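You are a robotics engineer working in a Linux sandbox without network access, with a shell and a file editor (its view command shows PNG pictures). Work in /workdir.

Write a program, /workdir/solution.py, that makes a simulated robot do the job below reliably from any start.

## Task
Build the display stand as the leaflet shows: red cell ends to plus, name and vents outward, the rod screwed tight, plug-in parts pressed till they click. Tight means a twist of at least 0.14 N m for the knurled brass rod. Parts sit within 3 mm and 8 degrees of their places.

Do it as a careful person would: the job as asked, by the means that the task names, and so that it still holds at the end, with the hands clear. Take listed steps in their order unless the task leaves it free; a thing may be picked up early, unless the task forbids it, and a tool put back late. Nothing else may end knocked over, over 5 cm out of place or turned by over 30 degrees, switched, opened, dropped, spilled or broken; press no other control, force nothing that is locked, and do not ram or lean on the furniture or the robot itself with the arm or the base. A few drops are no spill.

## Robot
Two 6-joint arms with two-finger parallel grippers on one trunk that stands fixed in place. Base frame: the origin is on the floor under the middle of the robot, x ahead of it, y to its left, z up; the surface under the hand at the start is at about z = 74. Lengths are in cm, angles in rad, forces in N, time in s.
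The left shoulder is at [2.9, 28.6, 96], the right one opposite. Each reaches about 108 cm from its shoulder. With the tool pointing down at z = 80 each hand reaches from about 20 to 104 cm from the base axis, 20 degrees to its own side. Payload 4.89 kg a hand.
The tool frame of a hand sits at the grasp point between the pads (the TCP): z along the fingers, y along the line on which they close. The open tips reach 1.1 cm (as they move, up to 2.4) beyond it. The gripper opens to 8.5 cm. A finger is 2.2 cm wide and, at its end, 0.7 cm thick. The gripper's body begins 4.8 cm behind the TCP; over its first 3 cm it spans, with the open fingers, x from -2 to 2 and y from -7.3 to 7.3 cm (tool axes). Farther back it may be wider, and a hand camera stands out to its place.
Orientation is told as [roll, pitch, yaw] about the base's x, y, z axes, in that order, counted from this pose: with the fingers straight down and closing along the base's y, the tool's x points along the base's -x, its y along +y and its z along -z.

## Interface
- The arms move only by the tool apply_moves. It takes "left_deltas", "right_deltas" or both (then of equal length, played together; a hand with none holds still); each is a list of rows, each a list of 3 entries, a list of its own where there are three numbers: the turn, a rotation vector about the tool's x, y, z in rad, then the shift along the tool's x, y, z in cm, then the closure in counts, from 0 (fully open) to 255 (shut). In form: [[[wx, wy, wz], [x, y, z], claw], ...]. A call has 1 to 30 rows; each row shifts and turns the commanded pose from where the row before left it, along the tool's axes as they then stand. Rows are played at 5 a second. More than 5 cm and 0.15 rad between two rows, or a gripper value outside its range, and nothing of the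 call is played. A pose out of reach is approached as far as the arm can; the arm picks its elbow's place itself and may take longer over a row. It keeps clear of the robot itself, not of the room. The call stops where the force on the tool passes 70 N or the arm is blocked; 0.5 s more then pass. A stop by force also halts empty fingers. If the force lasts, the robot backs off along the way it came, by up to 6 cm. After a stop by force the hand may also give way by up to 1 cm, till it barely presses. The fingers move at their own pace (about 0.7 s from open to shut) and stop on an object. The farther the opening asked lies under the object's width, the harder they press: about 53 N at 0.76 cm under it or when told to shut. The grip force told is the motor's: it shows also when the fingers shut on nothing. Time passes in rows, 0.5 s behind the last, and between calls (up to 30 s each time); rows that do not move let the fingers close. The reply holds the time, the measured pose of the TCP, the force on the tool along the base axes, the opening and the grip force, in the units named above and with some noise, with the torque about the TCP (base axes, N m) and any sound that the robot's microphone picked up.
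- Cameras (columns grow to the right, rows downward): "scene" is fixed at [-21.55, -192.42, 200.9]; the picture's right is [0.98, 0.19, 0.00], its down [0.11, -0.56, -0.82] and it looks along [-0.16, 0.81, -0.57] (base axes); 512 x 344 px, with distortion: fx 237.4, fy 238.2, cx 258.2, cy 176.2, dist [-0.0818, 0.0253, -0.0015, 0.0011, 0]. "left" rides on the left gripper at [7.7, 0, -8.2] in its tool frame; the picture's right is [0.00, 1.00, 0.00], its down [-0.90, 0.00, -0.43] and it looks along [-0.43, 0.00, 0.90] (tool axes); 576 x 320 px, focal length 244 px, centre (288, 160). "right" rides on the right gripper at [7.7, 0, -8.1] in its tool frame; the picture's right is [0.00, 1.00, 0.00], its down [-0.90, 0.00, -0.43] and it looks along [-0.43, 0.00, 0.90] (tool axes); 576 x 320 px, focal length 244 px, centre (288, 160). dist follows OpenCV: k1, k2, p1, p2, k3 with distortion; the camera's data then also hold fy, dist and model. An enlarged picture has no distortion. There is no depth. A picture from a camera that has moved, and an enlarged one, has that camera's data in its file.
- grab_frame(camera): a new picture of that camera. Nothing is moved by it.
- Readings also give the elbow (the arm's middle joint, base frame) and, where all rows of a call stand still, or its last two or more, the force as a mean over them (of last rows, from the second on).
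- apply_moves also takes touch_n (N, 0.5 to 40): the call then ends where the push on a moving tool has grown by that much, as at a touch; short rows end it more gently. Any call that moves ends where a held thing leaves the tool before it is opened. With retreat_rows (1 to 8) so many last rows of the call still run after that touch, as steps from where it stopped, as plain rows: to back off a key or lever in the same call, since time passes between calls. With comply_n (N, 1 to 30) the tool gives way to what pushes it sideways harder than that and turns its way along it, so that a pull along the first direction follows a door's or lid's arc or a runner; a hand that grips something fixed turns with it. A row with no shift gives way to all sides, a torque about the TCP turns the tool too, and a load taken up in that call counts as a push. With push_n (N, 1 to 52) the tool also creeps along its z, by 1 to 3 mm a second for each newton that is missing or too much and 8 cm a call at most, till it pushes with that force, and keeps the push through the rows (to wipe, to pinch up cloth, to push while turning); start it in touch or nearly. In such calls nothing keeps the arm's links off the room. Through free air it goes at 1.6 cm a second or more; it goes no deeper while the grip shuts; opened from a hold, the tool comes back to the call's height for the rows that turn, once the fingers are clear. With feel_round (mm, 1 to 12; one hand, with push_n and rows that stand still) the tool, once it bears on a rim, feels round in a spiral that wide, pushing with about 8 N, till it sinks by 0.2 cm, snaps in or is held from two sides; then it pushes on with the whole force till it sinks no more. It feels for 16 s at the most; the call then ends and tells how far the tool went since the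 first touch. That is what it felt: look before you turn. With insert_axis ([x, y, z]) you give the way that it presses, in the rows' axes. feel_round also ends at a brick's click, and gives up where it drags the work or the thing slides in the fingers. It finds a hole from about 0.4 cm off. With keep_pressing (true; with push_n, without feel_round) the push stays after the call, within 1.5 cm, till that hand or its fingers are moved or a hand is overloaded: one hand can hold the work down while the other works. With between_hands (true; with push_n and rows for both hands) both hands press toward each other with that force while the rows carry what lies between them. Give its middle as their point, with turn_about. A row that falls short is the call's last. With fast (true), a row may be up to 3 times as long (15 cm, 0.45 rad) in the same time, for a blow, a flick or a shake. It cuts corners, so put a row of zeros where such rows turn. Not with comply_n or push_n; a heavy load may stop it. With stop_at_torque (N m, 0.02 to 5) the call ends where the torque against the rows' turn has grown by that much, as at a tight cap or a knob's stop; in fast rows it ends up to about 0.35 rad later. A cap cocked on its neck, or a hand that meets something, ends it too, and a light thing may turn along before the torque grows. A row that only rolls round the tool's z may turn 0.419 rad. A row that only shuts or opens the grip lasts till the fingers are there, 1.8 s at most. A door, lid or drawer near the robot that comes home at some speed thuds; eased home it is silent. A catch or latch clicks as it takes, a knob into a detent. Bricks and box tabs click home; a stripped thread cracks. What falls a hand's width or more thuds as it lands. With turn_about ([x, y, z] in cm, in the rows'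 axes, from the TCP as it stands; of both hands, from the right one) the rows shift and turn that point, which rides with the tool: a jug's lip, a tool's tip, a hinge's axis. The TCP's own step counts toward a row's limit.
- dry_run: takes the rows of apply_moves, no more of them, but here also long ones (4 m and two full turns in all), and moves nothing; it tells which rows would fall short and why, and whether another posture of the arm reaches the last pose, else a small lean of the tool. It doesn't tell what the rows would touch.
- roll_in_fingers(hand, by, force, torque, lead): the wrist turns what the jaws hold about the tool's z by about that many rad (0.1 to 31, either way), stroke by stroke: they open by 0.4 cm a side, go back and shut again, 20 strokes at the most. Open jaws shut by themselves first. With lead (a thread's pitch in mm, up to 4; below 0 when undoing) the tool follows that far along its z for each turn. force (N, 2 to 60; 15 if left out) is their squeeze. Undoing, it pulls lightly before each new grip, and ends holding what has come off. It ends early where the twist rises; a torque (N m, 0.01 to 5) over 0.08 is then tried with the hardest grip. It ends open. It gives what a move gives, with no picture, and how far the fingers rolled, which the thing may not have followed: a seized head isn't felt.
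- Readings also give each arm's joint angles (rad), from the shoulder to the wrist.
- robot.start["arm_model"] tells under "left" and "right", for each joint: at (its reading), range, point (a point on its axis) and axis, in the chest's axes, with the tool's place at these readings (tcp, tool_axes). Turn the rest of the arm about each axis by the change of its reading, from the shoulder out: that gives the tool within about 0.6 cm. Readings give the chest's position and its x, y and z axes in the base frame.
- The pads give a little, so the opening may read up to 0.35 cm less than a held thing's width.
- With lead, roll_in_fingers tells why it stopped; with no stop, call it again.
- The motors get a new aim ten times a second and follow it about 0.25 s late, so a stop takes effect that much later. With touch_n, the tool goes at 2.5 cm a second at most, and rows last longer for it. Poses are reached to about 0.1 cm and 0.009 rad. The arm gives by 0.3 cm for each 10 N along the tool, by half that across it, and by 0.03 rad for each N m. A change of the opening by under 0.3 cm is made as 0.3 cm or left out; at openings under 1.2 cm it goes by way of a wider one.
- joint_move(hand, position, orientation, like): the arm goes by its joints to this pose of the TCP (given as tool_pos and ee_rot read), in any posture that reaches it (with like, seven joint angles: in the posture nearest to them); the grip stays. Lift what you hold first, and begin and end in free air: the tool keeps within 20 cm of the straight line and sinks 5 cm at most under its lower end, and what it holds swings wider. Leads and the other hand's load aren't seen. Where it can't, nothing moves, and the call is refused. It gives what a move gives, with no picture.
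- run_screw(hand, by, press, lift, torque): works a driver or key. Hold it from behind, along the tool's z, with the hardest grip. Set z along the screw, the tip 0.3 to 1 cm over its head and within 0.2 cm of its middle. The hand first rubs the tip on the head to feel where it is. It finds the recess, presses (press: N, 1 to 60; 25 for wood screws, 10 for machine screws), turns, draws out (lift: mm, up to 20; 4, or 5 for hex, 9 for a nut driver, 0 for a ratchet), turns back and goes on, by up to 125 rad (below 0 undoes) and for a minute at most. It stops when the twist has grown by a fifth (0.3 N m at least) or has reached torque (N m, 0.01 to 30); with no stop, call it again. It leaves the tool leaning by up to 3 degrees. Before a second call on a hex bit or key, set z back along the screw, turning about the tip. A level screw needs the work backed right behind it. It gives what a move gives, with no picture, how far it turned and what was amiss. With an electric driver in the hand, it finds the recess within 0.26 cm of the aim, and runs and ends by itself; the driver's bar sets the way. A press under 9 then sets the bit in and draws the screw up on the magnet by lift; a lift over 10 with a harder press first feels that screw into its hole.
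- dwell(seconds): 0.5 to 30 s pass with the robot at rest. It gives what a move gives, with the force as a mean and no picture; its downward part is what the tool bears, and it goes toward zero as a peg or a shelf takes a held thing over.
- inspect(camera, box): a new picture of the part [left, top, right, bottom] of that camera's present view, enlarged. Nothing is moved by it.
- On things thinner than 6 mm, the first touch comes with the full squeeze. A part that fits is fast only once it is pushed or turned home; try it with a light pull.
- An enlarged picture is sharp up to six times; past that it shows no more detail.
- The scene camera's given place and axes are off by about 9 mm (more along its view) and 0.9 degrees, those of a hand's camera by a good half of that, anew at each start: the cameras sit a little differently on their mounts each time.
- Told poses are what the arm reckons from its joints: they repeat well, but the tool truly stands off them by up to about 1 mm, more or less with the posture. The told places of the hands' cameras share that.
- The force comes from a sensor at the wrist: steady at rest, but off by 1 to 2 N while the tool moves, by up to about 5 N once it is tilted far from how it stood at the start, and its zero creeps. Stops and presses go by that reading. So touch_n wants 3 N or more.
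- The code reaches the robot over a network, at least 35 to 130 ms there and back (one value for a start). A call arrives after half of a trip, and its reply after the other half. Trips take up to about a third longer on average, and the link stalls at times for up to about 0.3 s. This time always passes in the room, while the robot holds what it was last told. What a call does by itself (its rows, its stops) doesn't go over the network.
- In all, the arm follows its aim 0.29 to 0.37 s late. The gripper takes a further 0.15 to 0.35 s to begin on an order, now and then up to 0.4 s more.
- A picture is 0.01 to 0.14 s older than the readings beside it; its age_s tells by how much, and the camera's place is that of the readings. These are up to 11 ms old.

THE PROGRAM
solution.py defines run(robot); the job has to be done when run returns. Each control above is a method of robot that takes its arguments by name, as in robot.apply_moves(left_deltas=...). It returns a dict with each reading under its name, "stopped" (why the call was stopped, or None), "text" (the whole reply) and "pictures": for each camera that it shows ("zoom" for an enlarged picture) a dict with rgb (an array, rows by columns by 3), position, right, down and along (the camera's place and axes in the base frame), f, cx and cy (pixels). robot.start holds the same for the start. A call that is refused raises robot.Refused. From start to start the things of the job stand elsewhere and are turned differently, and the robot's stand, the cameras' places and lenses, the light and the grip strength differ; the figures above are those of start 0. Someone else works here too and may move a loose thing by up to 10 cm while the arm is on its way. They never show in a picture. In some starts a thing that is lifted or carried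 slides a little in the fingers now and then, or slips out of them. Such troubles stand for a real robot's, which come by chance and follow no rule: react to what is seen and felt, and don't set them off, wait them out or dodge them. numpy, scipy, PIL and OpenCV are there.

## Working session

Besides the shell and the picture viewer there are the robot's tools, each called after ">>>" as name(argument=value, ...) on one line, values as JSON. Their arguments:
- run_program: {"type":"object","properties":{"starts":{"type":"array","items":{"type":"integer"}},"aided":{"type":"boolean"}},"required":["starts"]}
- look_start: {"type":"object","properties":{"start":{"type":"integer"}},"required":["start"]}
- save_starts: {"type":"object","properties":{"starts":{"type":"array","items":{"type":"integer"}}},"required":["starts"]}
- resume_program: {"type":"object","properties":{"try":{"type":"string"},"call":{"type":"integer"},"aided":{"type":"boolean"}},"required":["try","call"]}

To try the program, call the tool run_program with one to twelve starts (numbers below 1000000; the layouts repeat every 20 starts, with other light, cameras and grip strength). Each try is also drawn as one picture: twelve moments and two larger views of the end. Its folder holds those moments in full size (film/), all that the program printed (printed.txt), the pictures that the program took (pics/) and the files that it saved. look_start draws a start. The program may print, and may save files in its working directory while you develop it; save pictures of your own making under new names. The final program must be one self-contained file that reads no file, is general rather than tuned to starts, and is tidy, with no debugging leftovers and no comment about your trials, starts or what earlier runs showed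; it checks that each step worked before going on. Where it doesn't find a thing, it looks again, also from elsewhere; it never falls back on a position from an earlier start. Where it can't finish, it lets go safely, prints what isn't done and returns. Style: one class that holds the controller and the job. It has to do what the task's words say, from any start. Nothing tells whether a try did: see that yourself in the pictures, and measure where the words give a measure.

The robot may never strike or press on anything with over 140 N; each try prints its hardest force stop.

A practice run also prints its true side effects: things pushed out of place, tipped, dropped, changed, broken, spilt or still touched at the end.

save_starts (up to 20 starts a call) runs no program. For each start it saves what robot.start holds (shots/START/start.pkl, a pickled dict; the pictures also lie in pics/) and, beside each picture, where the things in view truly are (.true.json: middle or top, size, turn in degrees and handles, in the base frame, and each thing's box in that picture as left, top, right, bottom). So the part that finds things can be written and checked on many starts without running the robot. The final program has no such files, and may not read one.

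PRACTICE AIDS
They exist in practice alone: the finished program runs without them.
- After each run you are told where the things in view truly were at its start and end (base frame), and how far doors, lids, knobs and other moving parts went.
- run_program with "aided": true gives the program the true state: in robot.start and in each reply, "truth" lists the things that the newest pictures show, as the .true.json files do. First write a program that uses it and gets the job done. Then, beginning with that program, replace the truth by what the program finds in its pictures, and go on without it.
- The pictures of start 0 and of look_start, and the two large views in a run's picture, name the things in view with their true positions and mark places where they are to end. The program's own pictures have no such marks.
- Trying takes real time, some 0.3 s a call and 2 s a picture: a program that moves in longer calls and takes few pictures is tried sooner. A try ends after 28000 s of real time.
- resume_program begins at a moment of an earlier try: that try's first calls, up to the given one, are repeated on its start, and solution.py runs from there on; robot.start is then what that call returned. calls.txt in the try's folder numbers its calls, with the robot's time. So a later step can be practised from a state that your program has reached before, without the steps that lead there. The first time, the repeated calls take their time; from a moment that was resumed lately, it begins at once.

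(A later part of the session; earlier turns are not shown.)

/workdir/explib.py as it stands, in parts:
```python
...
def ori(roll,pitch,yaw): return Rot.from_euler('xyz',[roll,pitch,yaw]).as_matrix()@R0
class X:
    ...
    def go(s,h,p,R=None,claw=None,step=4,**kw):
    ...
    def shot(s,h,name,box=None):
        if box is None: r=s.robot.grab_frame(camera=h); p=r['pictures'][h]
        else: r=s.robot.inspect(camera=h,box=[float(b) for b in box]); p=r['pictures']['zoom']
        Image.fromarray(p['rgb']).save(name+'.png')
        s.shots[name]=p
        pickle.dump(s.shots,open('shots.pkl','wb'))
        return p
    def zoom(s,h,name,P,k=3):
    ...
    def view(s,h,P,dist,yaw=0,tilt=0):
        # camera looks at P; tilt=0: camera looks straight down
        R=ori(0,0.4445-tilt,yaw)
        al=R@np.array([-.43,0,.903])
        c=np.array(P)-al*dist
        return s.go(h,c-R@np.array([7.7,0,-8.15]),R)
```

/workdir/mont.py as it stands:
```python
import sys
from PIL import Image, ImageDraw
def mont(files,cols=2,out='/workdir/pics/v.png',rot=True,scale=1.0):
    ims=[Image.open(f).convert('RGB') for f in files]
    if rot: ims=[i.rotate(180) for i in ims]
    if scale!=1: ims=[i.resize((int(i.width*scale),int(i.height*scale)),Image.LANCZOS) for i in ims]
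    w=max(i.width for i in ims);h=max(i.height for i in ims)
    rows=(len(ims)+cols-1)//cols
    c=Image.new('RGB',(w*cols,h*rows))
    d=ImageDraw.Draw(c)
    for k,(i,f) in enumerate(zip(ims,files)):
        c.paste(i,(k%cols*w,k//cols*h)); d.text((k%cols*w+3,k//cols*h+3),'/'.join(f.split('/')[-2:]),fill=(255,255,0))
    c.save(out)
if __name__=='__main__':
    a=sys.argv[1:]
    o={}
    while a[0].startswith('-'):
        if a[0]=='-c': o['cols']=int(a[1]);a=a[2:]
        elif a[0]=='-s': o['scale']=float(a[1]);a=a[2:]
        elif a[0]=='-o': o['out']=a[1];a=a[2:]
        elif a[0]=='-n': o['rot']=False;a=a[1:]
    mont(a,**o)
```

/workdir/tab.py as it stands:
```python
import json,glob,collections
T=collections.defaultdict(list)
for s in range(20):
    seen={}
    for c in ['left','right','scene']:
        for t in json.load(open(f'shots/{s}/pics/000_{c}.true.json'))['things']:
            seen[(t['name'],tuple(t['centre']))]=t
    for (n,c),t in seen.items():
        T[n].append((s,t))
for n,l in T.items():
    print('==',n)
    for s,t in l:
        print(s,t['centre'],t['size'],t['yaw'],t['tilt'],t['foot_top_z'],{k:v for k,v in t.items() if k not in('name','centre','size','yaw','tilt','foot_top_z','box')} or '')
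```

View /workdir/pics/v.png

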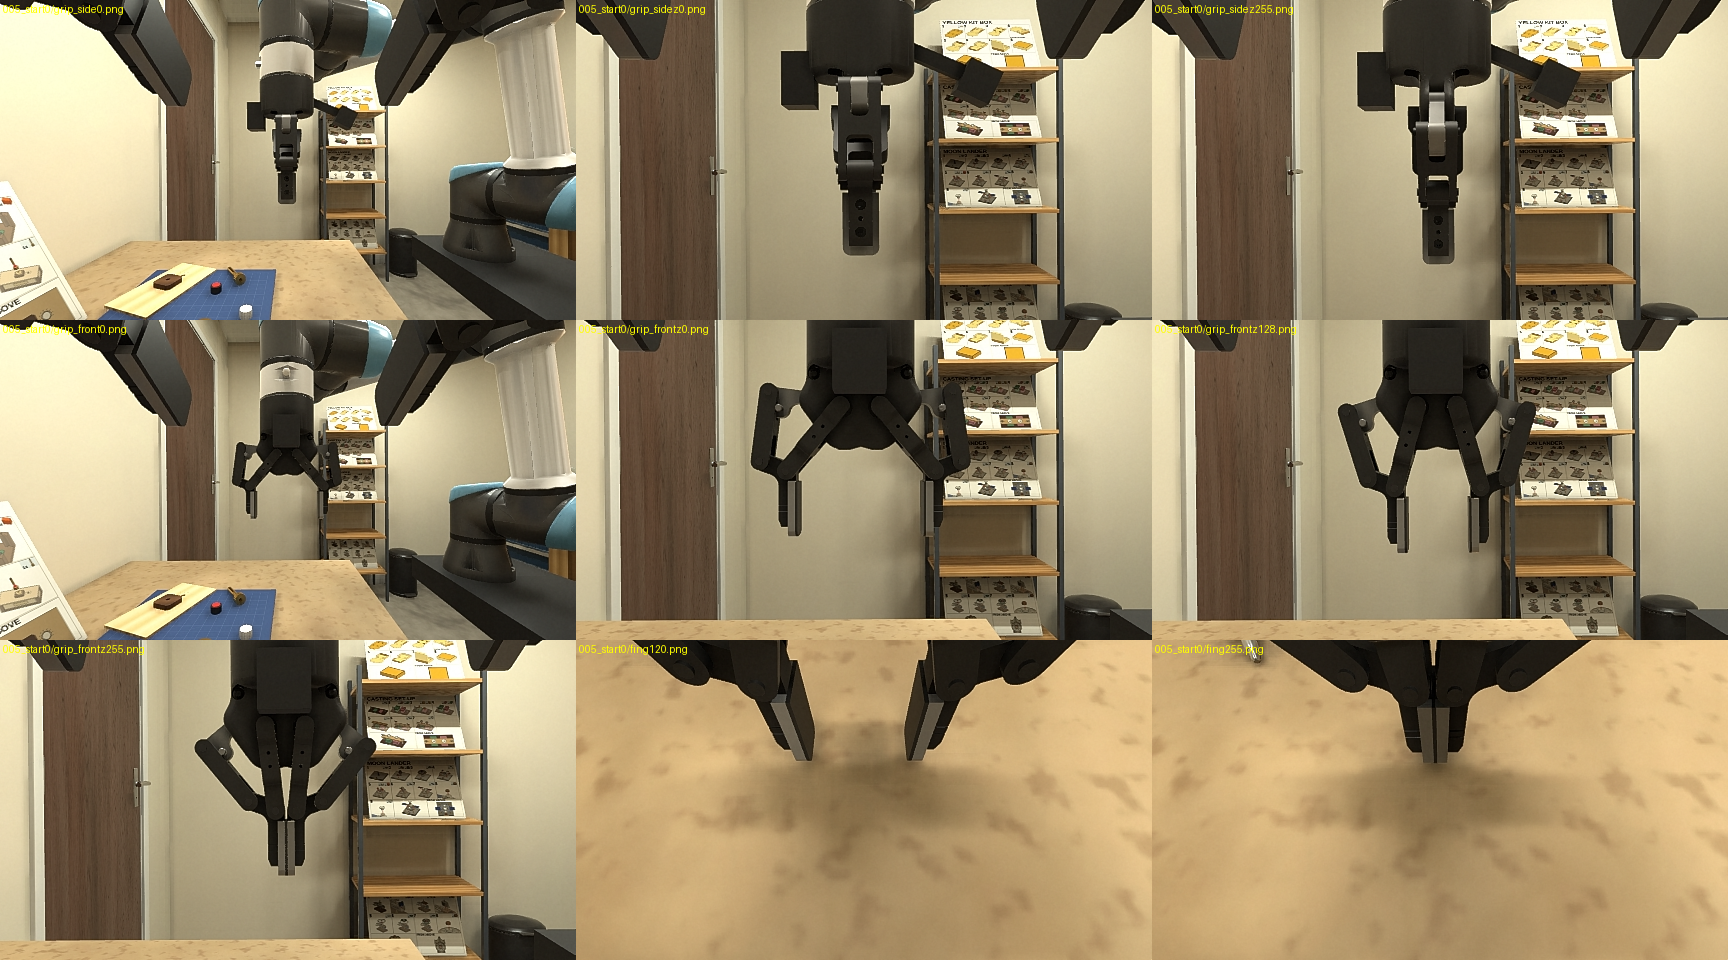

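```bash
cd /workdir
mkdir -p dev; cat > dev/geo.py <<'E'
import cv2
import numpy as np
from types import SimpleNamespace as Record
from scipy.spatial.transform import Rotation

X, Y, Z = np.eye(3)


def frame(shift=(0, 0, 0), turn=(0, 0, 0)):
    """A 4 x 4 pose from a shift and a rotation vector or matrix."""
    pose = np.eye(4)
    turn = np.asarray(turn, float)
    pose[:3, :3] = turn if turn.ndim == 2 else cv2.Rodrigues(turn)[0]
    pose[:3, 3] = shift
    return pose


def inverse(pose):
    return frame(-pose[:3, :3].T @ pose[:3, 3], pose[:3, :3].T)


def carry(pose, points):
    return np.asarray(points) @ pose[:3, :3].T + pose[:3, 3]


def unit(vectors):
    return vectors / np.maximum(np.linalg.norm(vectors, axis=-1, keepdims=True), 1e-12)


def rotvec(matrix):
    return Rotation.from_matrix(matrix[:3, :3]).as_rotvec()


def prism(outline, low, high, colour, pose=np.eye(4), taper=1.0):
    """A convex solid: an anticlockwise outline drawn from z = low to high, its top scaled by taper."""
    outline = np.asarray(outline, float)
    count, middle = len(outline), outline.mean(0)
    foot = np.c_[outline, np.full(count, low)]
    top = np.c_[middle + (outline - middle) * taper, np.full(count, high + 1e-4)]
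    sides = unit(np.cross(np.roll(foot, -1, 0) - foot, top - foot))
    normals = np.r_[sides, [-Z, Z]] @ pose[:3, :3].T
    corners = carry(pose, np.r_[foot, top])
    offsets = (normals * corners[np.r_[:count, 0, count]]).sum(1)
    edges = [(count + i, count + (i + 1) % count, i, count + 1) for i in range(count)]
    if high > low:
        edges += [(i, (i + 1) % count, i, count) for i in range(count)]
        edges += [(i, count + i, i, (i - 1) % count) for i in range(count)]
    return Record(corners=corners, normals=normals, offsets=offsets, edges=edges, colour=colour, flat=high == low)


def box(xs, ys, zs, colour, pose=np.eye(4)):
    (x0, x1), (y0, y1) = sorted(xs), sorted(ys)
    return prism([(x0, y0), (x1, y0), (x1, y1), (x0, y1)], *sorted(zs), colour, pose)


def drum(radius, low, high, colour, pose=np.eye(4), taper=1.0):
    angles = np.arange(32) * np.pi / 16
    return prism(1.003 * radius * np.c_[np.cos(angles), np.sin(angles)], low, high, colour, pose, taper)


def gap(solid, points):
    """How far the points lie outside a solid (never overstated); negative within."""
    return (points @ solid.normals.T - solid.offsets).max(1)


def shape(solids, spacing):
    """A body of solids, with samples along those edges that can show in a picture."""
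    rows = []
    for solid in solids:
        own = []
        for a, b, one, other in solid.edges:
            a, b = solid.corners[a], solid.corners[b]
            count = max(1, int(np.linalg.norm(b - a) / spacing))
            normals = solid.normals[one], solid.normals[one if solid.flat else other]
            if solid.flat:
                normals = solid.normals[-1], solid.normals[-1]
            sharp = solid.flat or normals[0] @ normals[1] < 0.9
            along = (np.arange(count)[:, None] + 0.5) / count
            own.append(np.c_[a + along * (b - a), np.tile(np.r_[unit(b - a), normals[0], normals[1], sharp], (count, 1))])
        own = np.concatenate(own)
        for other in solids:
            if other is not solid and other.colour == solid.colour and not other.flat:
                own = own[gap(other, own[:, :3]) > 0.004]
        rows.append(own)
    rows = np.concatenate(rows)
    return Record(solids=solids, points=rows[:, :3], tangents=rows[:, 3:6], normals=(rows[:, 6:9], rows[:, 9:12]),
                  sharp=rows[:, 12] > 0, corners=np.concatenate([solid.corners for solid in solids]))


def hidden(solids, points, eye, grow=-0.01):
    """Which points the solids hide from the eye."""
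    result = np.zeros(len(points), bool)
    rays = eye - points
    for solid in solids:
        if solid.flat:
            continue
        middle = solid.corners.mean(0)
        reach = np.linalg.norm(solid.corners - middle, axis=1).max() + 2 * abs(grow)
        near = np.flatnonzero(np.linalg.norm(np.cross(unit(rays), middle - points), axis=1) < reach)
        room = solid.offsets + grow - points[near] @ solid.normals.T
        rate = rays[near] @ solid.normals.T
        rate[np.abs(rate) < 1e-9] = 1e-9
        enter = np.where(rate < 0, room / rate, 0).max(1, initial=0)
        leave = np.where(rate > 0, room / rate, 1).min(1, initial=1)
        result[near[enter < leave]] = True
    return result


def project(view, points):
    local = carry(inverse(view.pose), points)
    return view.centre + view.focal * local[:, :2] / np.maximum(local[:, 2:], 0.1)


def outline(body, pose, view, screens=()):
    """The samples of a body's edges that the view shows: their places and tangents in the body's frame."""
    eye = carry(inverse(pose), view.pose[:3, 3])
    rays = unit(eye - body.points)
    one, other = [(rays * normals).sum(1) > 0 for normals in body.normals]
    pixels = project(view, carry(pose, body.points))
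    height, width = view.image.shape[:2]
    keep = np.where(body.sharp, one | other, one ^ other)
    keep &= (pixels > 4).all(1) & (pixels < [width - 5, height - 5]).all(1)
    keep &= np.abs((rays * body.tangents).sum(1)) < 0.97
    index = np.flatnonzero(keep)
    index = index[~hidden(body.solids, body.points[index], eye)]
    for solids, place in screens:
        local = inverse(place)
        index = index[~hidden(solids, carry(local @ pose, body.points[index]), carry(local, view.pose[:3, 3]), 0.06)]
    return index


def seek_edges(view, points, tangents, reach):
    """For each edge sample: the nearest clear edge in the picture along its normal, the normal and a weight."""
    pixels = project(view, points)
    along = unit(project(view, points + 0.01 * tangents) - pixels)
    normals = along[:, ::-1] * [1, -1]
    steps = np.arange(-reach - 2, reach + 3)
    strip = 0
    for side in (-2, 0, 2):
        grid = ((pixels + side * along - 0.5)[:, None] + steps[:, None] * normals[:, None]).astype(np.float32)
        strip = strip + cv2.remap(view.image, grid[..., 0], grid[..., 1], cv2.INTER_LINEAR, borderMode=cv2.BORDER_REPLICATE)
    slope = np.linalg.norm(strip[:, 2:] - strip[:, :-2], axis=2) / 6
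    left, middle, right = slope[:, :-2], slope[:, 1:-1], slope[:, 2:]
    merit = ((middle >= left) & (middle > right)) * np.sqrt(middle) * np.exp(-0.7 * (steps[2:-2] / reach) ** 2)
    row, best = np.arange(len(points)), merit.argmax(1)
    left, middle, right = left[row, best], middle[row, best], right[row, best]
    shift = best - reach + np.clip(0.5 * (left - right) / np.minimum(left - 2 * middle + right, -1e-6), -0.5, 0.5)
    weights = (merit[row, best] > 0) * np.clip((middle - view.grain) / (4 * view.grain), 0, 1)
    return pixels + shift[:, None] * normals, normals, weights
E
cat > dev/off.py <<'E'
import sys,pickle,json; sys.path.insert(0,'/workdir/dev')
from geo import *
from PIL import Image
def mkview(p,corr=np.eye(4),fs=1.0):
    R=np.c_[p['right'],p['down'],p['along']]
    u,_,vt=np.linalg.svd(R); told=frame(p['position'],u@vt)
    img=cv2.GaussianBlur(p['rgb'].astype(np.float32),(0,0),0.8)
    return Record(image=img,rgb=p['rgb'],told=told,pose=told@corr,focal=p['f']*fs,f0=p['f'],centre=np.array([p['cx'],p['cy']]),grain=1.5)
def loadpic(path):
    d=json.load(open(path[:-4]+'.json')); d['rgb']=np.array(Image.open(path).convert('RGB')); return d
def draw(view,items,scale=2):
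    im=cv2.resize(view.rgb,None,fx=scale,fy=scale,interpolation=cv2.INTER_CUBIC)
    for body,pose in items:
        idx=outline(body,pose,view)
        if len(idx)==0: continue
        for u,v in project(view,carry(pose,body.points[idx])):
            cv2.circle(im,(int((u*scale-.5)*16),int((v*scale-.5)*16)),12,(0,255,255),-1,cv2.LINE_AA,4)
    return im[::-1,::-1]
def sheet(ims,cols=2,out='/workdir/pics/v.png'):
    h=max(i.shape[0] for i in ims);w=max(i.shape[1] for i in ims)
    rows=(len(ims)+cols-1)//cols
    c=np.zeros((rows*h,cols*w,3),np.uint8)
    for k,i in enumerate(ims): c[k//cols*h:k//cols*h+i.shape[0],k%cols*w:k%cols*w+i.shape[1]]=i
    Image.fromarray(c).save(out)
def ray(view,uv):
    return unit(view.pose[:3,:3]@np.r_[(np.array(uv)-view.centre)/view.focal,1])
def onplane(view,uv,z):
    d=ray(view,uv);c=view.pose[:3,3]; return c+d*(z-c[2])/d[2]
def tri(obs):
    A=np.zeros((3,3));b=np.zeros(3)
    for v,uv in obs:
        d=ray(v,uv);M=np.eye(3)-np.outer(d,d);A+=M;b+=M@v.pose[:3,3]
    return np.linalg.solve(A,b)
E
cat > dev/t1.py <<'E'
from off import *
from scipy.optimize import least_squares
S=pickle.load(open('/workdir/runs/004_start0/shots.pkl','rb'))
# hand-picked points in the rotated montage (tile col, row)
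def P(name,x,y): return (name,(576-x%576,320-y%320))
pts={
 'studtop':[P('floor_top_a',1014,134),P('floor_top_b',1285,134),P('floor_side_b',1430,716),P('floor_obl',284,406)],
 'plus':[P('floor_top_a',925,153),P('floor_obl_a',926,473),P('floor_side_a',856,728)],
 'minus':[P('floor_top_a',810,148),P('floor_obl_a',813,470),P('floor_side_a',847,850)],
 'lab1':[P('floor_top_a',959,290),P('floor_obl_a',950,594),P('floor_side_a',997,698)],
 'lab2':[P('floor_top_a',1063,290),P('floor_obl_a',1070,594),P('floor_side_b',1563,859)],
 'pad1':[P('floor_top_b',1372,114),P('floor_obl_b',1369,440),P('floor_side_b',1398,828)],
 'pad2':[P('floor_top_b',1508,192),P('floor_obl_b',1517,498),P('floor_side_b',1467,752)],
 'pad3':[P('floor_top_b',1508,114),P('floor_obl_b',1502,440),P('floor_side_b',1405,752)],
 'blade':[P('floor_top_b',1410,152),P('floor_obl_b',1409,453)],
 'postFL':[P('floor_obl_a',623,531),P('floor_side_a',1110,891),P('floor_top',155,226)],
 'postFR':[P('floor_obl_b',1667,530),P('floor_side_b',1571,649),P('floor_top',427,226)],
}
def res(x,show=False):
    corr=frame(x[:3],x[3:6]); V={k:mkview({**p,'rgb':p['rgb'][:2,:2]},corr,1+x[6]) for k,p in S.items() if k.startswith('floor')}
    r=[]
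    for n,o in pts.items():
        Q=tri([(V[k],uv) for k,uv in o])
        e=[project(V[k],Q[None])[0]-uv for k,uv in o]
        r+=list(np.ravel(e))
        if n=='studtop': r+=list((Q-[72,-3,83.9])*10)
        if show: print(n,(Q-[72,-3,74.9]).round(2),np.round(np.abs(e).max(),1))
    return np.r_[r,x[6]*20]
s=least_squares(res,np.zeros(7),loss='soft_l1');print(s.x.round(4));res(s.x,True)
E
cd dev; python3 t1.py
```

```text
[-0.2254 -0.0619  0.3966 -0.001   0.0012  0.0065  0.0054]
studtop [0.02 0.03 9.03] 1.4
plus [0.1  3.31 1.13] 0.4
minus [0.33 7.74 1.09] 0.6
lab1 [-5.09  2.03  1.05] 2.2
lab2 [-5.18 -1.92  1.07] 0.3
pad1 [ 1.52 -3.4   1.43] 0.6
pad2 [-1.5  -8.51  1.46] 0.2
pad3 [ 1.45 -8.63  1.42] 0.6
blade [-0.01 -4.65  2.31] 0.2
postFL [-5.57 10.56  5.43] 1.5
postFR [ -5.83 -10.37   5.51] 3.4
```

```bash
cd /workdir; cat > main3.py <<'E'
def run(robot):
    x=X(robot)
    rng=np.random.default_rng(0)
    aim=list(x.pose('left'))
    def step(ps,Rs,**kw):
        rows=[]
        for p,R in zip(ps,Rs):
            rows.append([list(Rot.from_matrix(aim[1].T@R).as_rotvec()),list(aim[1].T@(p-aim[0])),100]); aim[0]=p; aim[1]=R
        x.r=robot.apply_moves(left_deltas=rows,**kw)
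    def to(p,R,**kw):
        p0,Ra=aim; w=Rot.from_matrix(R@Ra.T).as_rotvec()
        n=int(max(np.ceil(np.linalg.norm(p-p0)/2.5),np.ceil(np.linalg.norm(w)/0.09),2))
        s=np.arange(1,n+1)/n; s=np.r_[s*s*(3-2*s),1]
        step([p0+(p-p0)*t for t in s],[Rot.from_rotvec(w*t).as_matrix()@Ra for t in s],**kw)
    def err(p,R):
        a,B=x.pose('left'); return p-a, Rot.from_matrix(R@B.T).as_rotvec()
    def show(t,p,R):
        e,w=err(p,R); print(t,(e*10).round(1),(w*1000).round(0),'bias',((aim[0]-p)*10).round(1))
    for k in range(9):
        p=np.array([rng.uniform(55,78),rng.uniform(-8,10),92.]); R=ori(0,0,rng.choice([0,1.57,-1.57,0.5]))
        to(p+[0,0,3],R); to(p,R); show('arrive',p,R)
        for i in range(3):
            e,w=err(p,R); q=aim[0]+e; Q=Rot.from_rotvec(w).as_matrix()@aim[1]
            if k%3==0: step([q,q],[Q,Q])
            elif k%3==1: step([q+[0,0,.4],q,q],[Q,Q,Q])
            else: 
                q=aim[0]+e*0.6; step([q+[0,0,.4],q,q],[aim[1]]*3)
            show(' fix%d'%(k%3),p,R)
        q,Q=aim
        step([q-[0,0,.15*(i+1)] for i in range(10)],[Q]*10,touch_n=5); show(' down',p-[0,0,1.5],R)
    x.go('left',[60,0,95.],ori(0,0,0),claw=0)
    F=np.array([72,-3,74.9])
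    for k,(yaw,tilt) in enumerate([(0,0.4445),(-1.57,0.4445),(-2.6,0.4445),(1.57,.4445),(0.7,0.8),(-0.7,0.1)]):
        x.view('left',F+[0,0,2],22,yaw,tilt); x.go('left',*x.pose('left'))
        x.shot('left',f'cal{k}')
        for j,P in enumerate([(-4.7,9.5,4),(-4.7,-9.5,4),(4.7,9.5,4),(4.7,-9.5,4),(0,-5.5,1.5),(0,5.5,1.5),(0,0,7)]):
            x.zoom('left',f'cal{k}_{j}',F+P,3)
    x.view('left',F+[-4.7,9.5,5.4],18,0,0); x.go('left',*x.pose('left')); x.zoom('left','post',F+[-4.7,9.5,5.4],6)
    x.view('left',F+[0,-4.6,2],20,0,0); x.go('left',*x.pose('left'));x.zoom('left','blade',F+[0,-4.6,2],6)
    x.view('left',F+[0,-4.6,2],22,0,0.9); x.go('left',*x.pose('left'));x.zoom('left','blade2',F+[0,-4.6,2],6);x.zoom('left','stud',F+[0,0,8.3],6);x.zoom('left','holder',F+[-2,3.3,2],6)
    P=[56.2,22.3,75.8]
    for k,(yaw,tilt) in enumerate([(0,0.9),(0.37,0),(-1.2,0.7),(-2.6,0.9),(1.9,.8)]):
        x.view('left',P,21,yaw,tilt); x.go('left',*x.pose('left'));x.zoom('left',f'dim{k}',P,3.5)
    x.go('left',[60,22,95.],ori(0,0,0),claw=0)
    P=[89.9,34.7,75.7]
    for k,(yaw,tilt) in enumerate([(0,0.9),(1.2,0.7)]):
        x.view('left',P,21,yaw,tilt); x.go('left',*x.pose('left'));x.zoom('left',f'rel{k}',P,6)
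    x.go('left',[60,22,95.],ori(0,0,0),claw=0)
    x.go('left',[45,15,84.],ori(0,0,0),claw=0)
    for c in [0,128,200]:
        x.go('left',[45,15,84.],ori(0,0,0),claw=c);x.go('left',*x.pose('left'))
        w=x.r['left_width']
        x.shot('left',f'fing{c}')['width']=w
        for s in (-1,1): x.zoom('left',f'fing{c}_{s}',np.array([45,15+s*w/2,84]),3)['width']=w
E
cat explib.py main3.py > solution.py
```

```text
(no output)
```

>>> run_program(starts=[0])

```text
start 0: the program crashed; ended at 48 s after 25 calls; force stops 0; side effects: none; picture: runs/006_start0/film.png
truly, at the start (base frame, cm): ballast weight middle [60.6, -4.8, 75.7], turned -97.0 degrees; name panel middle [77.0, 22.5, 77.1], turned -90.0 degrees; vent panel middle [82.0, 22.5, 77.1], turned -90.0 degrees; end panel middle [87.0, 28.0, 77.1], turned -90.0 degrees; end panel middle [87.0, 16.5, 77.1], turned -90.0 degrees; stand lid middle [83.1, -34.2, 75.8], turned -110.0 degrees; brass flange middle [70.0, -20.0, 75.4], turned -90.0 degrees; green cell middle [62.2, 11.8, 75.6], turned 53.0 degrees; green cell middle [66.9, 21.0, 75.6], turned -90.0 degrees; dimmer board middle [56.2, 22.3, 75.5], turned -68.0 degrees; orange relay middle [89.9, 34.7, 75.7], turned -15.0 degrees; knurled brass rod middle [68.8, -38.8, 75.8], turned 4.0 degrees; padded rod head middle [71.2, -31.8, 75.8], turned -154.0 degrees; dimmer knob middle [63.1, -23.5, 75.7], turned 113.0 degrees; stand floor middle [72.0, -3.0, 79.4], turned -90.0 degrees
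truly, at the end (base frame, cm): ballast weight middle [60.6, -4.8, 75.7], turned -97.0 degrees; name panel middle [77.0, 22.5, 77.1], turned -90.0 degrees; vent panel middle [82.0, 22.5, 77.1], turned -90.0 degrees; end panel middle [87.0, 28.0, 77.1], turned -90.0 degrees; end panel middle [87.0, 16.5, 77.1], turned -90.0 degrees; stand lid middle [83.1, -34.2, 75.8], turned -110.0 degrees; brass flange middle [70.0, -20.0, 75.4], turned -90.0 degrees; green cell middle [62.2, 11.8, 75.6], turned 53.0 degrees; green cell middle [66.9, 21.0, 75.6], turned -90.0 degrees; dimmer board middle [56.2, 22.3, 75.5], turned -68.0 degrees; orange relay middle [89.9, 34.7, 75.7], turned -15.0 degrees; knurled brass rod middle [68.8, -38.8, 75.8], turned 4.0 degrees; padded rod head middle [71.2, -31.8, 75.8], turned -154.0 degrees; dimmer knob middle [63.1, -23.5, 75.7], turned 113.0 degrees; stand floor middle [72.0, -3.0, 79.4], turned -90.0 degrees; blue project board middle [74.5, -3.0, 74.9], turned -90.0 degrees
arrive [-0.4 -0.2 -0.1] [-3. -3. -1.] bias [0. 0. 0.]
 fix0 [-0.2 -0.3 -0.3] [ 4.  7. -1.] bias [-0.4 -0.2 -0.1]
 fix0 [0.6 0.3 0. ] [-3. -3. -1.] bias [-0.6 -0.6 -0.4]
 fix0 [-0.3 -0.   0. ] [-2. -3. -1.] bias [ 0.  -0.3 -0.4]
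 down [-0.5 -0.   0.1] [-2. -2. -1.] bias [ 0.  -0.3 -0.4]
arrive [-0.2 -0.4 -0.6] [-4.  5.  4.] bias [0. 0. 0.]
 fix1 [ 0.  -0.3  0.2] [ 7. -1. -5.] bias [-0.2 -0.4 -0.6]
 fix1 [ 0.3 -0.3  0.4] [-2. -3.  4.] bias [-0.2 -0.7 -0.4]
 fix1 [ 0.1  0.5 -0.2] [-2. -3. -5.] bias [ 0.1 -1.   0. ]
 down [-0.2  0.8  0. ] [-2. -3. -5.] bias [ 0.1 -1.   0. ]
arrive [ 0.2 -0.2  0.1] [-3. -1.  3.] bias [0. 0. 0.]
 fix2 [-0.1 -0.2 -0.7] [-3. -1.  3.] bias [ 0.1 -0.1  0.1]
 fix2 [-0.2 -0.2 -0.3] [-3. -1.  3.] bias [ 0.1 -0.2 -0.4]
 fix2 [-0.2 -0.2 -0.3] [-3. -1.  3.] bias [ 0.  -0.4 -0.5]
 down [-0.1 -0.2  0.2] [-4.  0.  3.] bias [ 0.  -0.4 -0.5]
arrive [-0.5 -0.2 -0.4] [ 4.  2. -6.] bias [0. 0. 0.]
 fix0 [ 0.  -0.1 -0.3] [-5.  0.  5.] bias [-0.5 -0.2 -0.4]
 fix0 [ 0.2 -0.2  0.8] [5. 2. 5.] bias [-0.4 -0.3 -0.7]
 fix0 [ 0.2 -0.2 -0.3] [-4. -0. -4.] bias [-0.2 -0.5  0.1]
 down [ 0.1 -0.1 -0.3] [-3. -0. -6.] bias [-0.2 -0.5  0.1]
Traceback (most recent call last):
  File "solution.py", line 69, in run
    to(p+[0,0,3],R); to(p,R); show('arrive',p,R)
    ~~^^^^^^^^^^^^^
  File "solution.py", line 62, in to
    step([p0+(p-p0)*t for t in s],[Rot.from_rotvec(w*t).as_matrix()@Ra for t in s],**kw)
    ~~~~^^^^^^^^^^^^^^^^^^^^^^^^^^^^^^^^^^^^^^^^^^^^^^^^^^^^^^^^^^^^^^^^^^^^^^^^^^^^^^^^
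  File "solution.py", line 57, in step
    x.r=robot.apply_moves(left_deltas=rows,**kw)
        ~~~~~~~~~~~~~~~~~^^^^^^^^^^^^^^^^^^^^^^^
Refused: the rows must be a list of 1 to 30 entries
```

```bash
cd /workdir; d=$(ls -d runs/* | tail -1); echo $d; head -45 $d/printed.txt; python3 mont.py -c 3 $d/{post,blade,blade2,stud,holder,dim0,dim1,dim3,dim4,rel0,rel1,fing128_1}.png
```

```text
runs/006_start0
arrive [-0.4 -0.2 -0.1] [-3. -3. -1.] bias [0. 0. 0.]
 fix0 [-0.2 -0.3 -0.3] [ 4.  7. -1.] bias [-0.4 -0.2 -0.1]
 fix0 [0.6 0.3 0. ] [-3. -3. -1.] bias [-0.6 -0.6 -0.4]
 fix0 [-0.3 -0.   0. ] [-2. -3. -1.] bias [ 0.  -0.3 -0.4]
 down [-0.5 -0.   0.1] [-2. -2. -1.] bias [ 0.  -0.3 -0.4]
arrive [-0.2 -0.4 -0.6] [-4.  5.  4.] bias [0. 0. 0.]
 fix1 [ 0.  -0.3  0.2] [ 7. -1. -5.] bias [-0.2 -0.4 -0.6]
 fix1 [ 0.3 -0.3  0.4] [-2. -3.  4.] bias [-0.2 -0.7 -0.4]
 fix1 [ 0.1  0.5 -0.2] [-2. -3. -5.] bias [ 0.1 -1.   0. ]
 down [-0.2  0.8  0. ] [-2. -3. -5.] bias [ 0.1 -1.   0. ]
arrive [ 0.2 -0.2  0.1] [-3. -1.  3.] bias [0. 0. 0.]
 fix2 [-0.1 -0.2 -0.7] [-3. -1.  3.] bias [ 0.1 -0.1  0.1]
 fix2 [-0.2 -0.2 -0.3] [-3. -1.  3.] bias [ 0.1 -0.2 -0.4]
 fix2 [-0.2 -0.2 -0.3] [-3. -1.  3.] bias [ 0.  -0.4 -0.5]
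 down [-0.1 -0.2  0.2] [-4.  0.  3.] bias [ 0.  -0.4 -0.5]
arrive [-0.5 -0.2 -0.4] [ 4.  2. -6.] bias [0. 0. 0.]
 fix0 [ 0.  -0.1 -0.3] [-5.  0.  5.] bias [-0.5 -0.2 -0.4]
 fix0 [ 0.2 -0.2  0.8] [5. 2. 5.] bias [-0.4 -0.3 -0.7]
 fix0 [ 0.2 -0.2 -0.3] [-4. -0. -4.] bias [-0.2 -0.5  0.1]
 down [ 0.1 -0.1 -0.3] [-3. -0. -6.] bias [-0.2 -0.5  0.1]
Traceback (most recent call last):
  File "solution.py", line 69, in run
    to(p+[0,0,3],R); to(p,R); show('arrive',p,R)
    ~~^^^^^^^^^^^^^
  File "solution.py", line 62, in to
    step([p0+(p-p0)*t for t in s],[Rot.from_rotvec(w*t).as_matrix()@Ra for t in s],**kw)
    ~~~~^^^^^^^^^^^^^^^^^^^^^^^^^^^^^^^^^^^^^^^^^^^^^^^^^^^^^^^^^^^^^^^^^^^^^^^^^^^^^^^^
  File "solution.py", line 57, in step
    x.r=robot.apply_moves(left_deltas=rows,**kw)
        ~~~~~~~~~~~~~~~~~^^^^^^^^^^^^^^^^^^^^^^^
Refused: the rows must be a list of 1 to 30 entriesTraceback (most recent call last):
  File "/workdir/mont.py", line 22, in <module>
    mont(a,**o)
    ~~~~^^^^^^^
  File "/workdir/mont.py", line 4, in mont
    ims=[Image.open(f).convert('RGB') for f in files]
         ~~~~~~~~~~^^^
    fp = builtins.open(filename, "rb")
FileNotFoundError: [Errno 2] No such file or directory: 'runs/006_start0/post.png'
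```

View /workdir/pics/v.png

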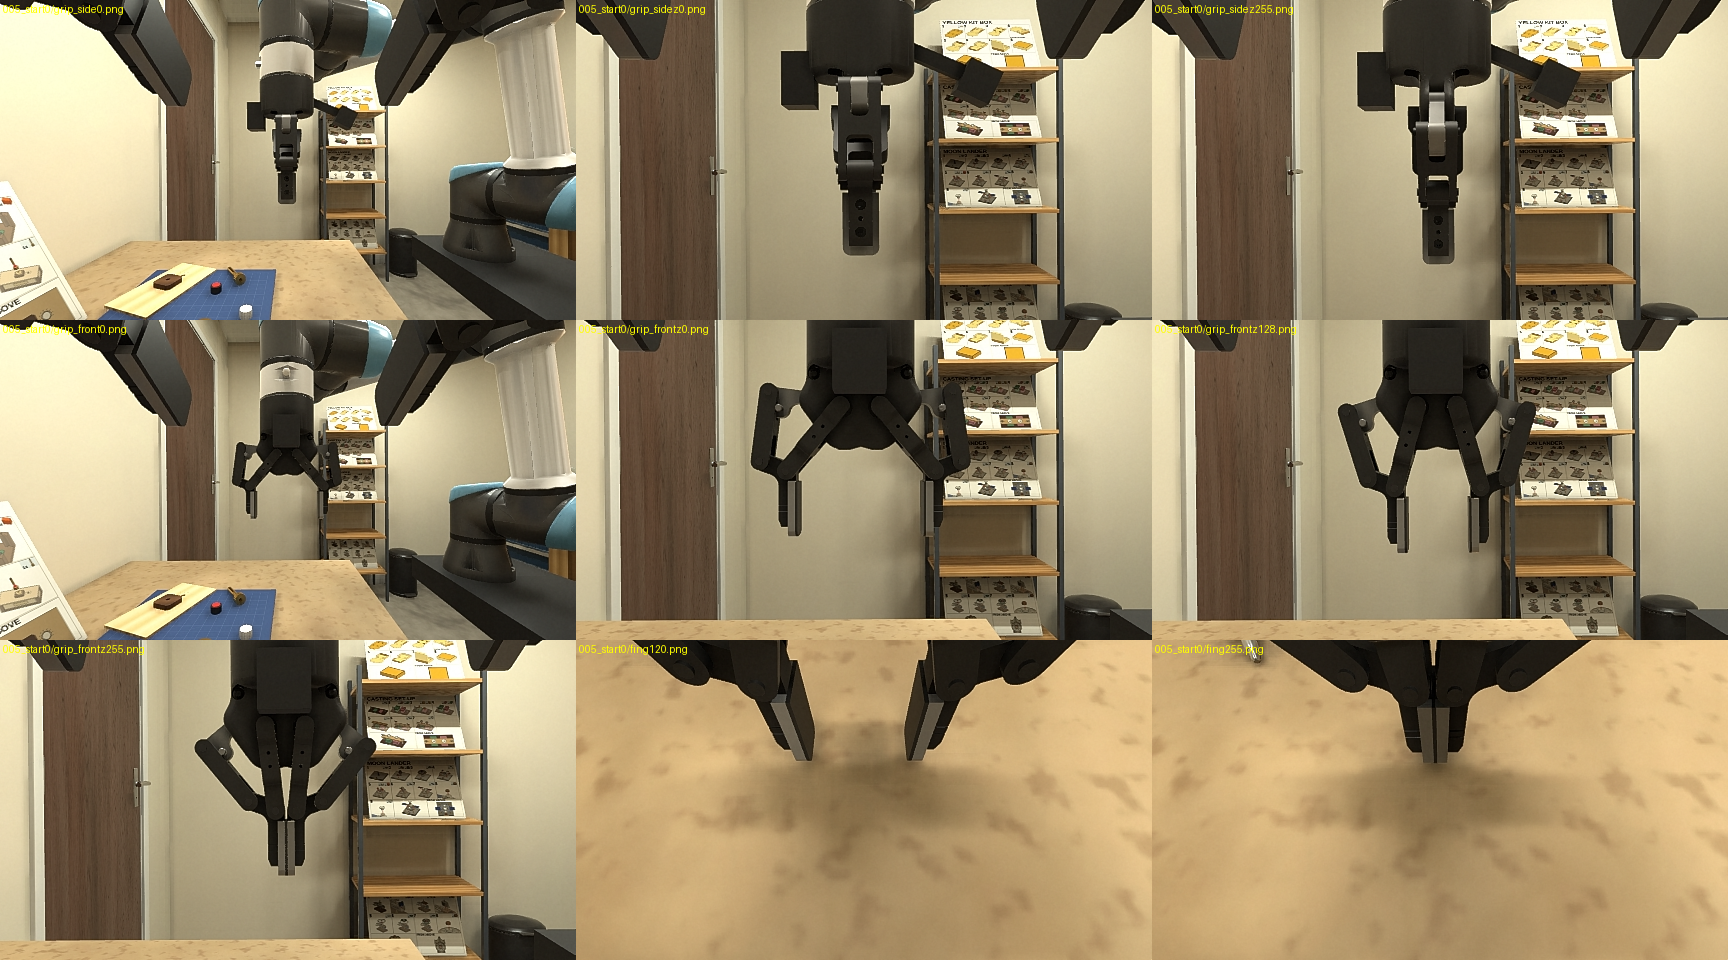

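```bash
cd /workdir; python3 - <<'E'
s=open('main3.py').read()
s=s.replace("for k in range(9):","for k in range(0):")
open('main3.py','w').write(s)
E
cat explib.py main3.py > solution.py
```

```text
(no output)
```

>>> run_program(starts=[0])

```text
start 0: the program ran to its end; ended at 83 s after 111 calls; force stops 0; side effects: none; picture: runs/007_start0/film.png
truly, at the start (base frame, cm): ballast weight middle [60.6, -4.8, 75.7], turned -97.0 degrees; name panel middle [77.0, 22.5, 77.1], turned -90.0 degrees; vent panel middle [82.0, 22.5, 77.1], turned -90.0 degrees; end panel middle [87.0, 28.0, 77.1], turned -90.0 degrees; end panel middle [87.0, 16.5, 77.1], turned -90.0 degrees; stand lid middle [83.1, -34.2, 75.8], turned -110.0 degrees; brass flange middle [70.0, -20.0, 75.4], turned -90.0 degrees; green cell middle [62.2, 11.8, 75.6], turned 53.0 degrees; green cell middle [66.9, 21.0, 75.6], turned -90.0 degrees; dimmer board middle [56.2, 22.3, 75.5], turned -68.0 degrees; orange relay middle [89.9, 34.7, 75.7], turned -15.0 degrees; knurled brass rod middle [68.8, -38.8, 75.8], turned 4.0 degrees; padded rod head middle [71.2, -31.8, 75.8], turned -154.0 degrees; dimmer knob middle [63.1, -23.5, 75.7], turned 113.0 degrees; stand floor middle [72.0, -3.0, 79.4], turned -90.0 degrees
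truly, at the end (base frame, cm): ballast weight middle [60.6, -4.8, 75.7], turned -97.0 degrees; name panel middle [77.0, 22.5, 77.1], turned -90.0 degrees; vent panel middle [82.0, 22.5, 77.1], turned -90.0 degrees; end panel middle [87.0, 28.0, 77.1], turned -90.0 degrees; end panel middle [87.0, 16.5, 77.1], turned -90.0 degrees; stand lid middle [83.1, -34.2, 75.8], turned -110.0 degrees; brass flange middle [70.0, -20.0, 75.4], turned -90.0 degrees; green cell middle [62.2, 11.8, 75.6], turned 53.0 degrees; green cell middle [66.9, 21.0, 75.6], turned -90.0 degrees; dimmer board middle [56.2, 22.3, 75.5], turned -68.0 degrees; knurled brass rod middle [68.8, -38.8, 75.8], turned 4.0 degrees; padded rod head middle [71.2, -31.8, 75.8], turned -154.0 degrees; dimmer knob middle [63.1, -23.5, 75.7], turned 113.0 degrees; stand floor middle [72.0, -3.0, 79.4], turned -90.0 degrees; blue project board middle [74.5, -3.0, 74.9], turned -90.0 degrees
 [-0.002, 0.443, 0.005] [-0.7, -0.3, 1.0] 8.53 None
go left [65.27 -7.6  86.65] [65.23, -7.56, 86.69] [0.005, -0.459, -0.002] [1.0, 0.7, -0.3] 8.53 None
go left [65.23 -7.56 86.69] [65.24, -7.56, 86.61] [0.004, -0.457, 0.0] [0.7, 0.8, -0.2] 8.53 None
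go left [50.25 22.3  84.93] [50.3, 22.35, 84.94] [-0.007, -0.453, 0.0] [0.9, 0.9, -0.1] 8.53 None
go left [50.3  22.35 84.94] [50.33, 22.33, 84.94] [-0.004, -0.452, 0.0] [0.7, 0.5, -0.1] 8.53 None
go left [59.42 23.55 86.13] [59.49, 23.57, 86.23] [0.0, 0.443, 0.367] [-0.6, -0.5, 1.0] 8.53 None
go left [59.49 23.57 86.23] [59.46, 23.58, 86.19] [0.0, 0.443, 0.367] [-0.9, -0.3, 1.4] 8.53 None
go left [54.74 26.05 85.93] [54.68, 25.97, 85.86] [0.005, -0.253, -1.201] [0.4, 0.2, 0.5] 8.53 None
go left [54.68 25.97 85.86] [54.69, 25.95, 85.86] [0.003, -0.253, -1.199] [0.2, 0.6, 0.4] 8.53 None
go left [61.3  25.37 84.93] [61.31, 25.4, 84.93] [-0.003, -0.457, -2.6] [-0.7, -0.1, 1.6] 8.53 None
go left [61.31 25.4  84.93] [61.29, 25.41, 84.93] [-0.003, -0.457, -2.599] [-0.9, -0.1, 1.5] 8.53 None
go left [57.82 17.56 85.47] [60.27, 23.0, 85.09] [0.012, -0.428, -3.129] [-0.9, -0.8, 0.6] 8.53 None
go left [60.27 23.   85.09] [60.26, 23.0, 85.09] [0.012, -0.428, -3.129] [-0.8, -0.3, 1.1] 8.53 None
go left [60. 22. 95.] [60.0, 21.96, 94.96] [-0.005, 0.002, 0.0] [-0.2, -0.1, -0.3] 8.53 None
go left [83.95 34.7  84.83] [84.01, 34.66, 84.94] [0.0, -0.455, -0.002] [0.6, 0.7, -0.3] 8.53 None
go left [84.01 34.66 84.94] [83.99, 34.65, 84.93] [0.0, -0.459, -0.002] [0.1, 0.7, -0.5] 8.53 None
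go left [88.44 30.95 85.83] [88.45, 30.93, 85.89] [0.003, -0.257, 1.199] [-0.2, -0.3, -0.3] 8.53 None
go left [88.45 30.93 85.89] [88.45, 30.97, 85.86] [0.003, -0.259, 1.197] [-0.1, -0.4, -0.5] 8.53 None
go left [60. 22. 95.] [59.95, 21.98, 94.95] [0.002, 0.0, 0.002] [0.2, 0.0, 0.0] 8.53 None
go left [45. 15. 84.] [45.06, 14.93, 84.02] [-0.004, 0.0, -0.005] [-0.2, -0.1, -0.2] 8.53 None
go left [45. 15. 84.] [45.07, 15.07, 84.02] [-0.004, 0.0, 0.006] [0.0, -0.3, 0.0] 8.53 None
go left [45.07 15.07 84.02] [45.07, 15.06, 84.02] [-0.004, 0.0, 0.004] [-0.1, -0.5, 0.1] 8.53 None
go left [45. 15. 84.] [44.97, 15.02, 83.96] [0.005, 0.002, 0.003] [0.2, -0.5, 0.0] 4.28 None
go left [44.97 15.02 83.96] [44.97, 15.02, 83.96] [0.005, 0.002, 0.003] [-0.2, -0.2, 0.2] 4.28 None
go left [45. 15. 84.] [45.0, 14.95, 83.96] [-0.004, 0.0, -0.005] [0.1, 0.0, 0.1] 1.8 None
go left [45.   14.95 83.96] [45.0, 14.95, 83.96] [-0.004, 0.0, -0.005] [0.0, -0.1, 0.3] 1.8 None
```

```bash
cd /workdir; d=$(ls -d runs/* | tail -1); echo $d;  python3 mont.py -c 3 $d/{post,blade,blade2,stud,holder,dim0,dim1,dim3,dim4,rel0,rel1,fing128_1}.png
```

```text
runs/007_start0
```

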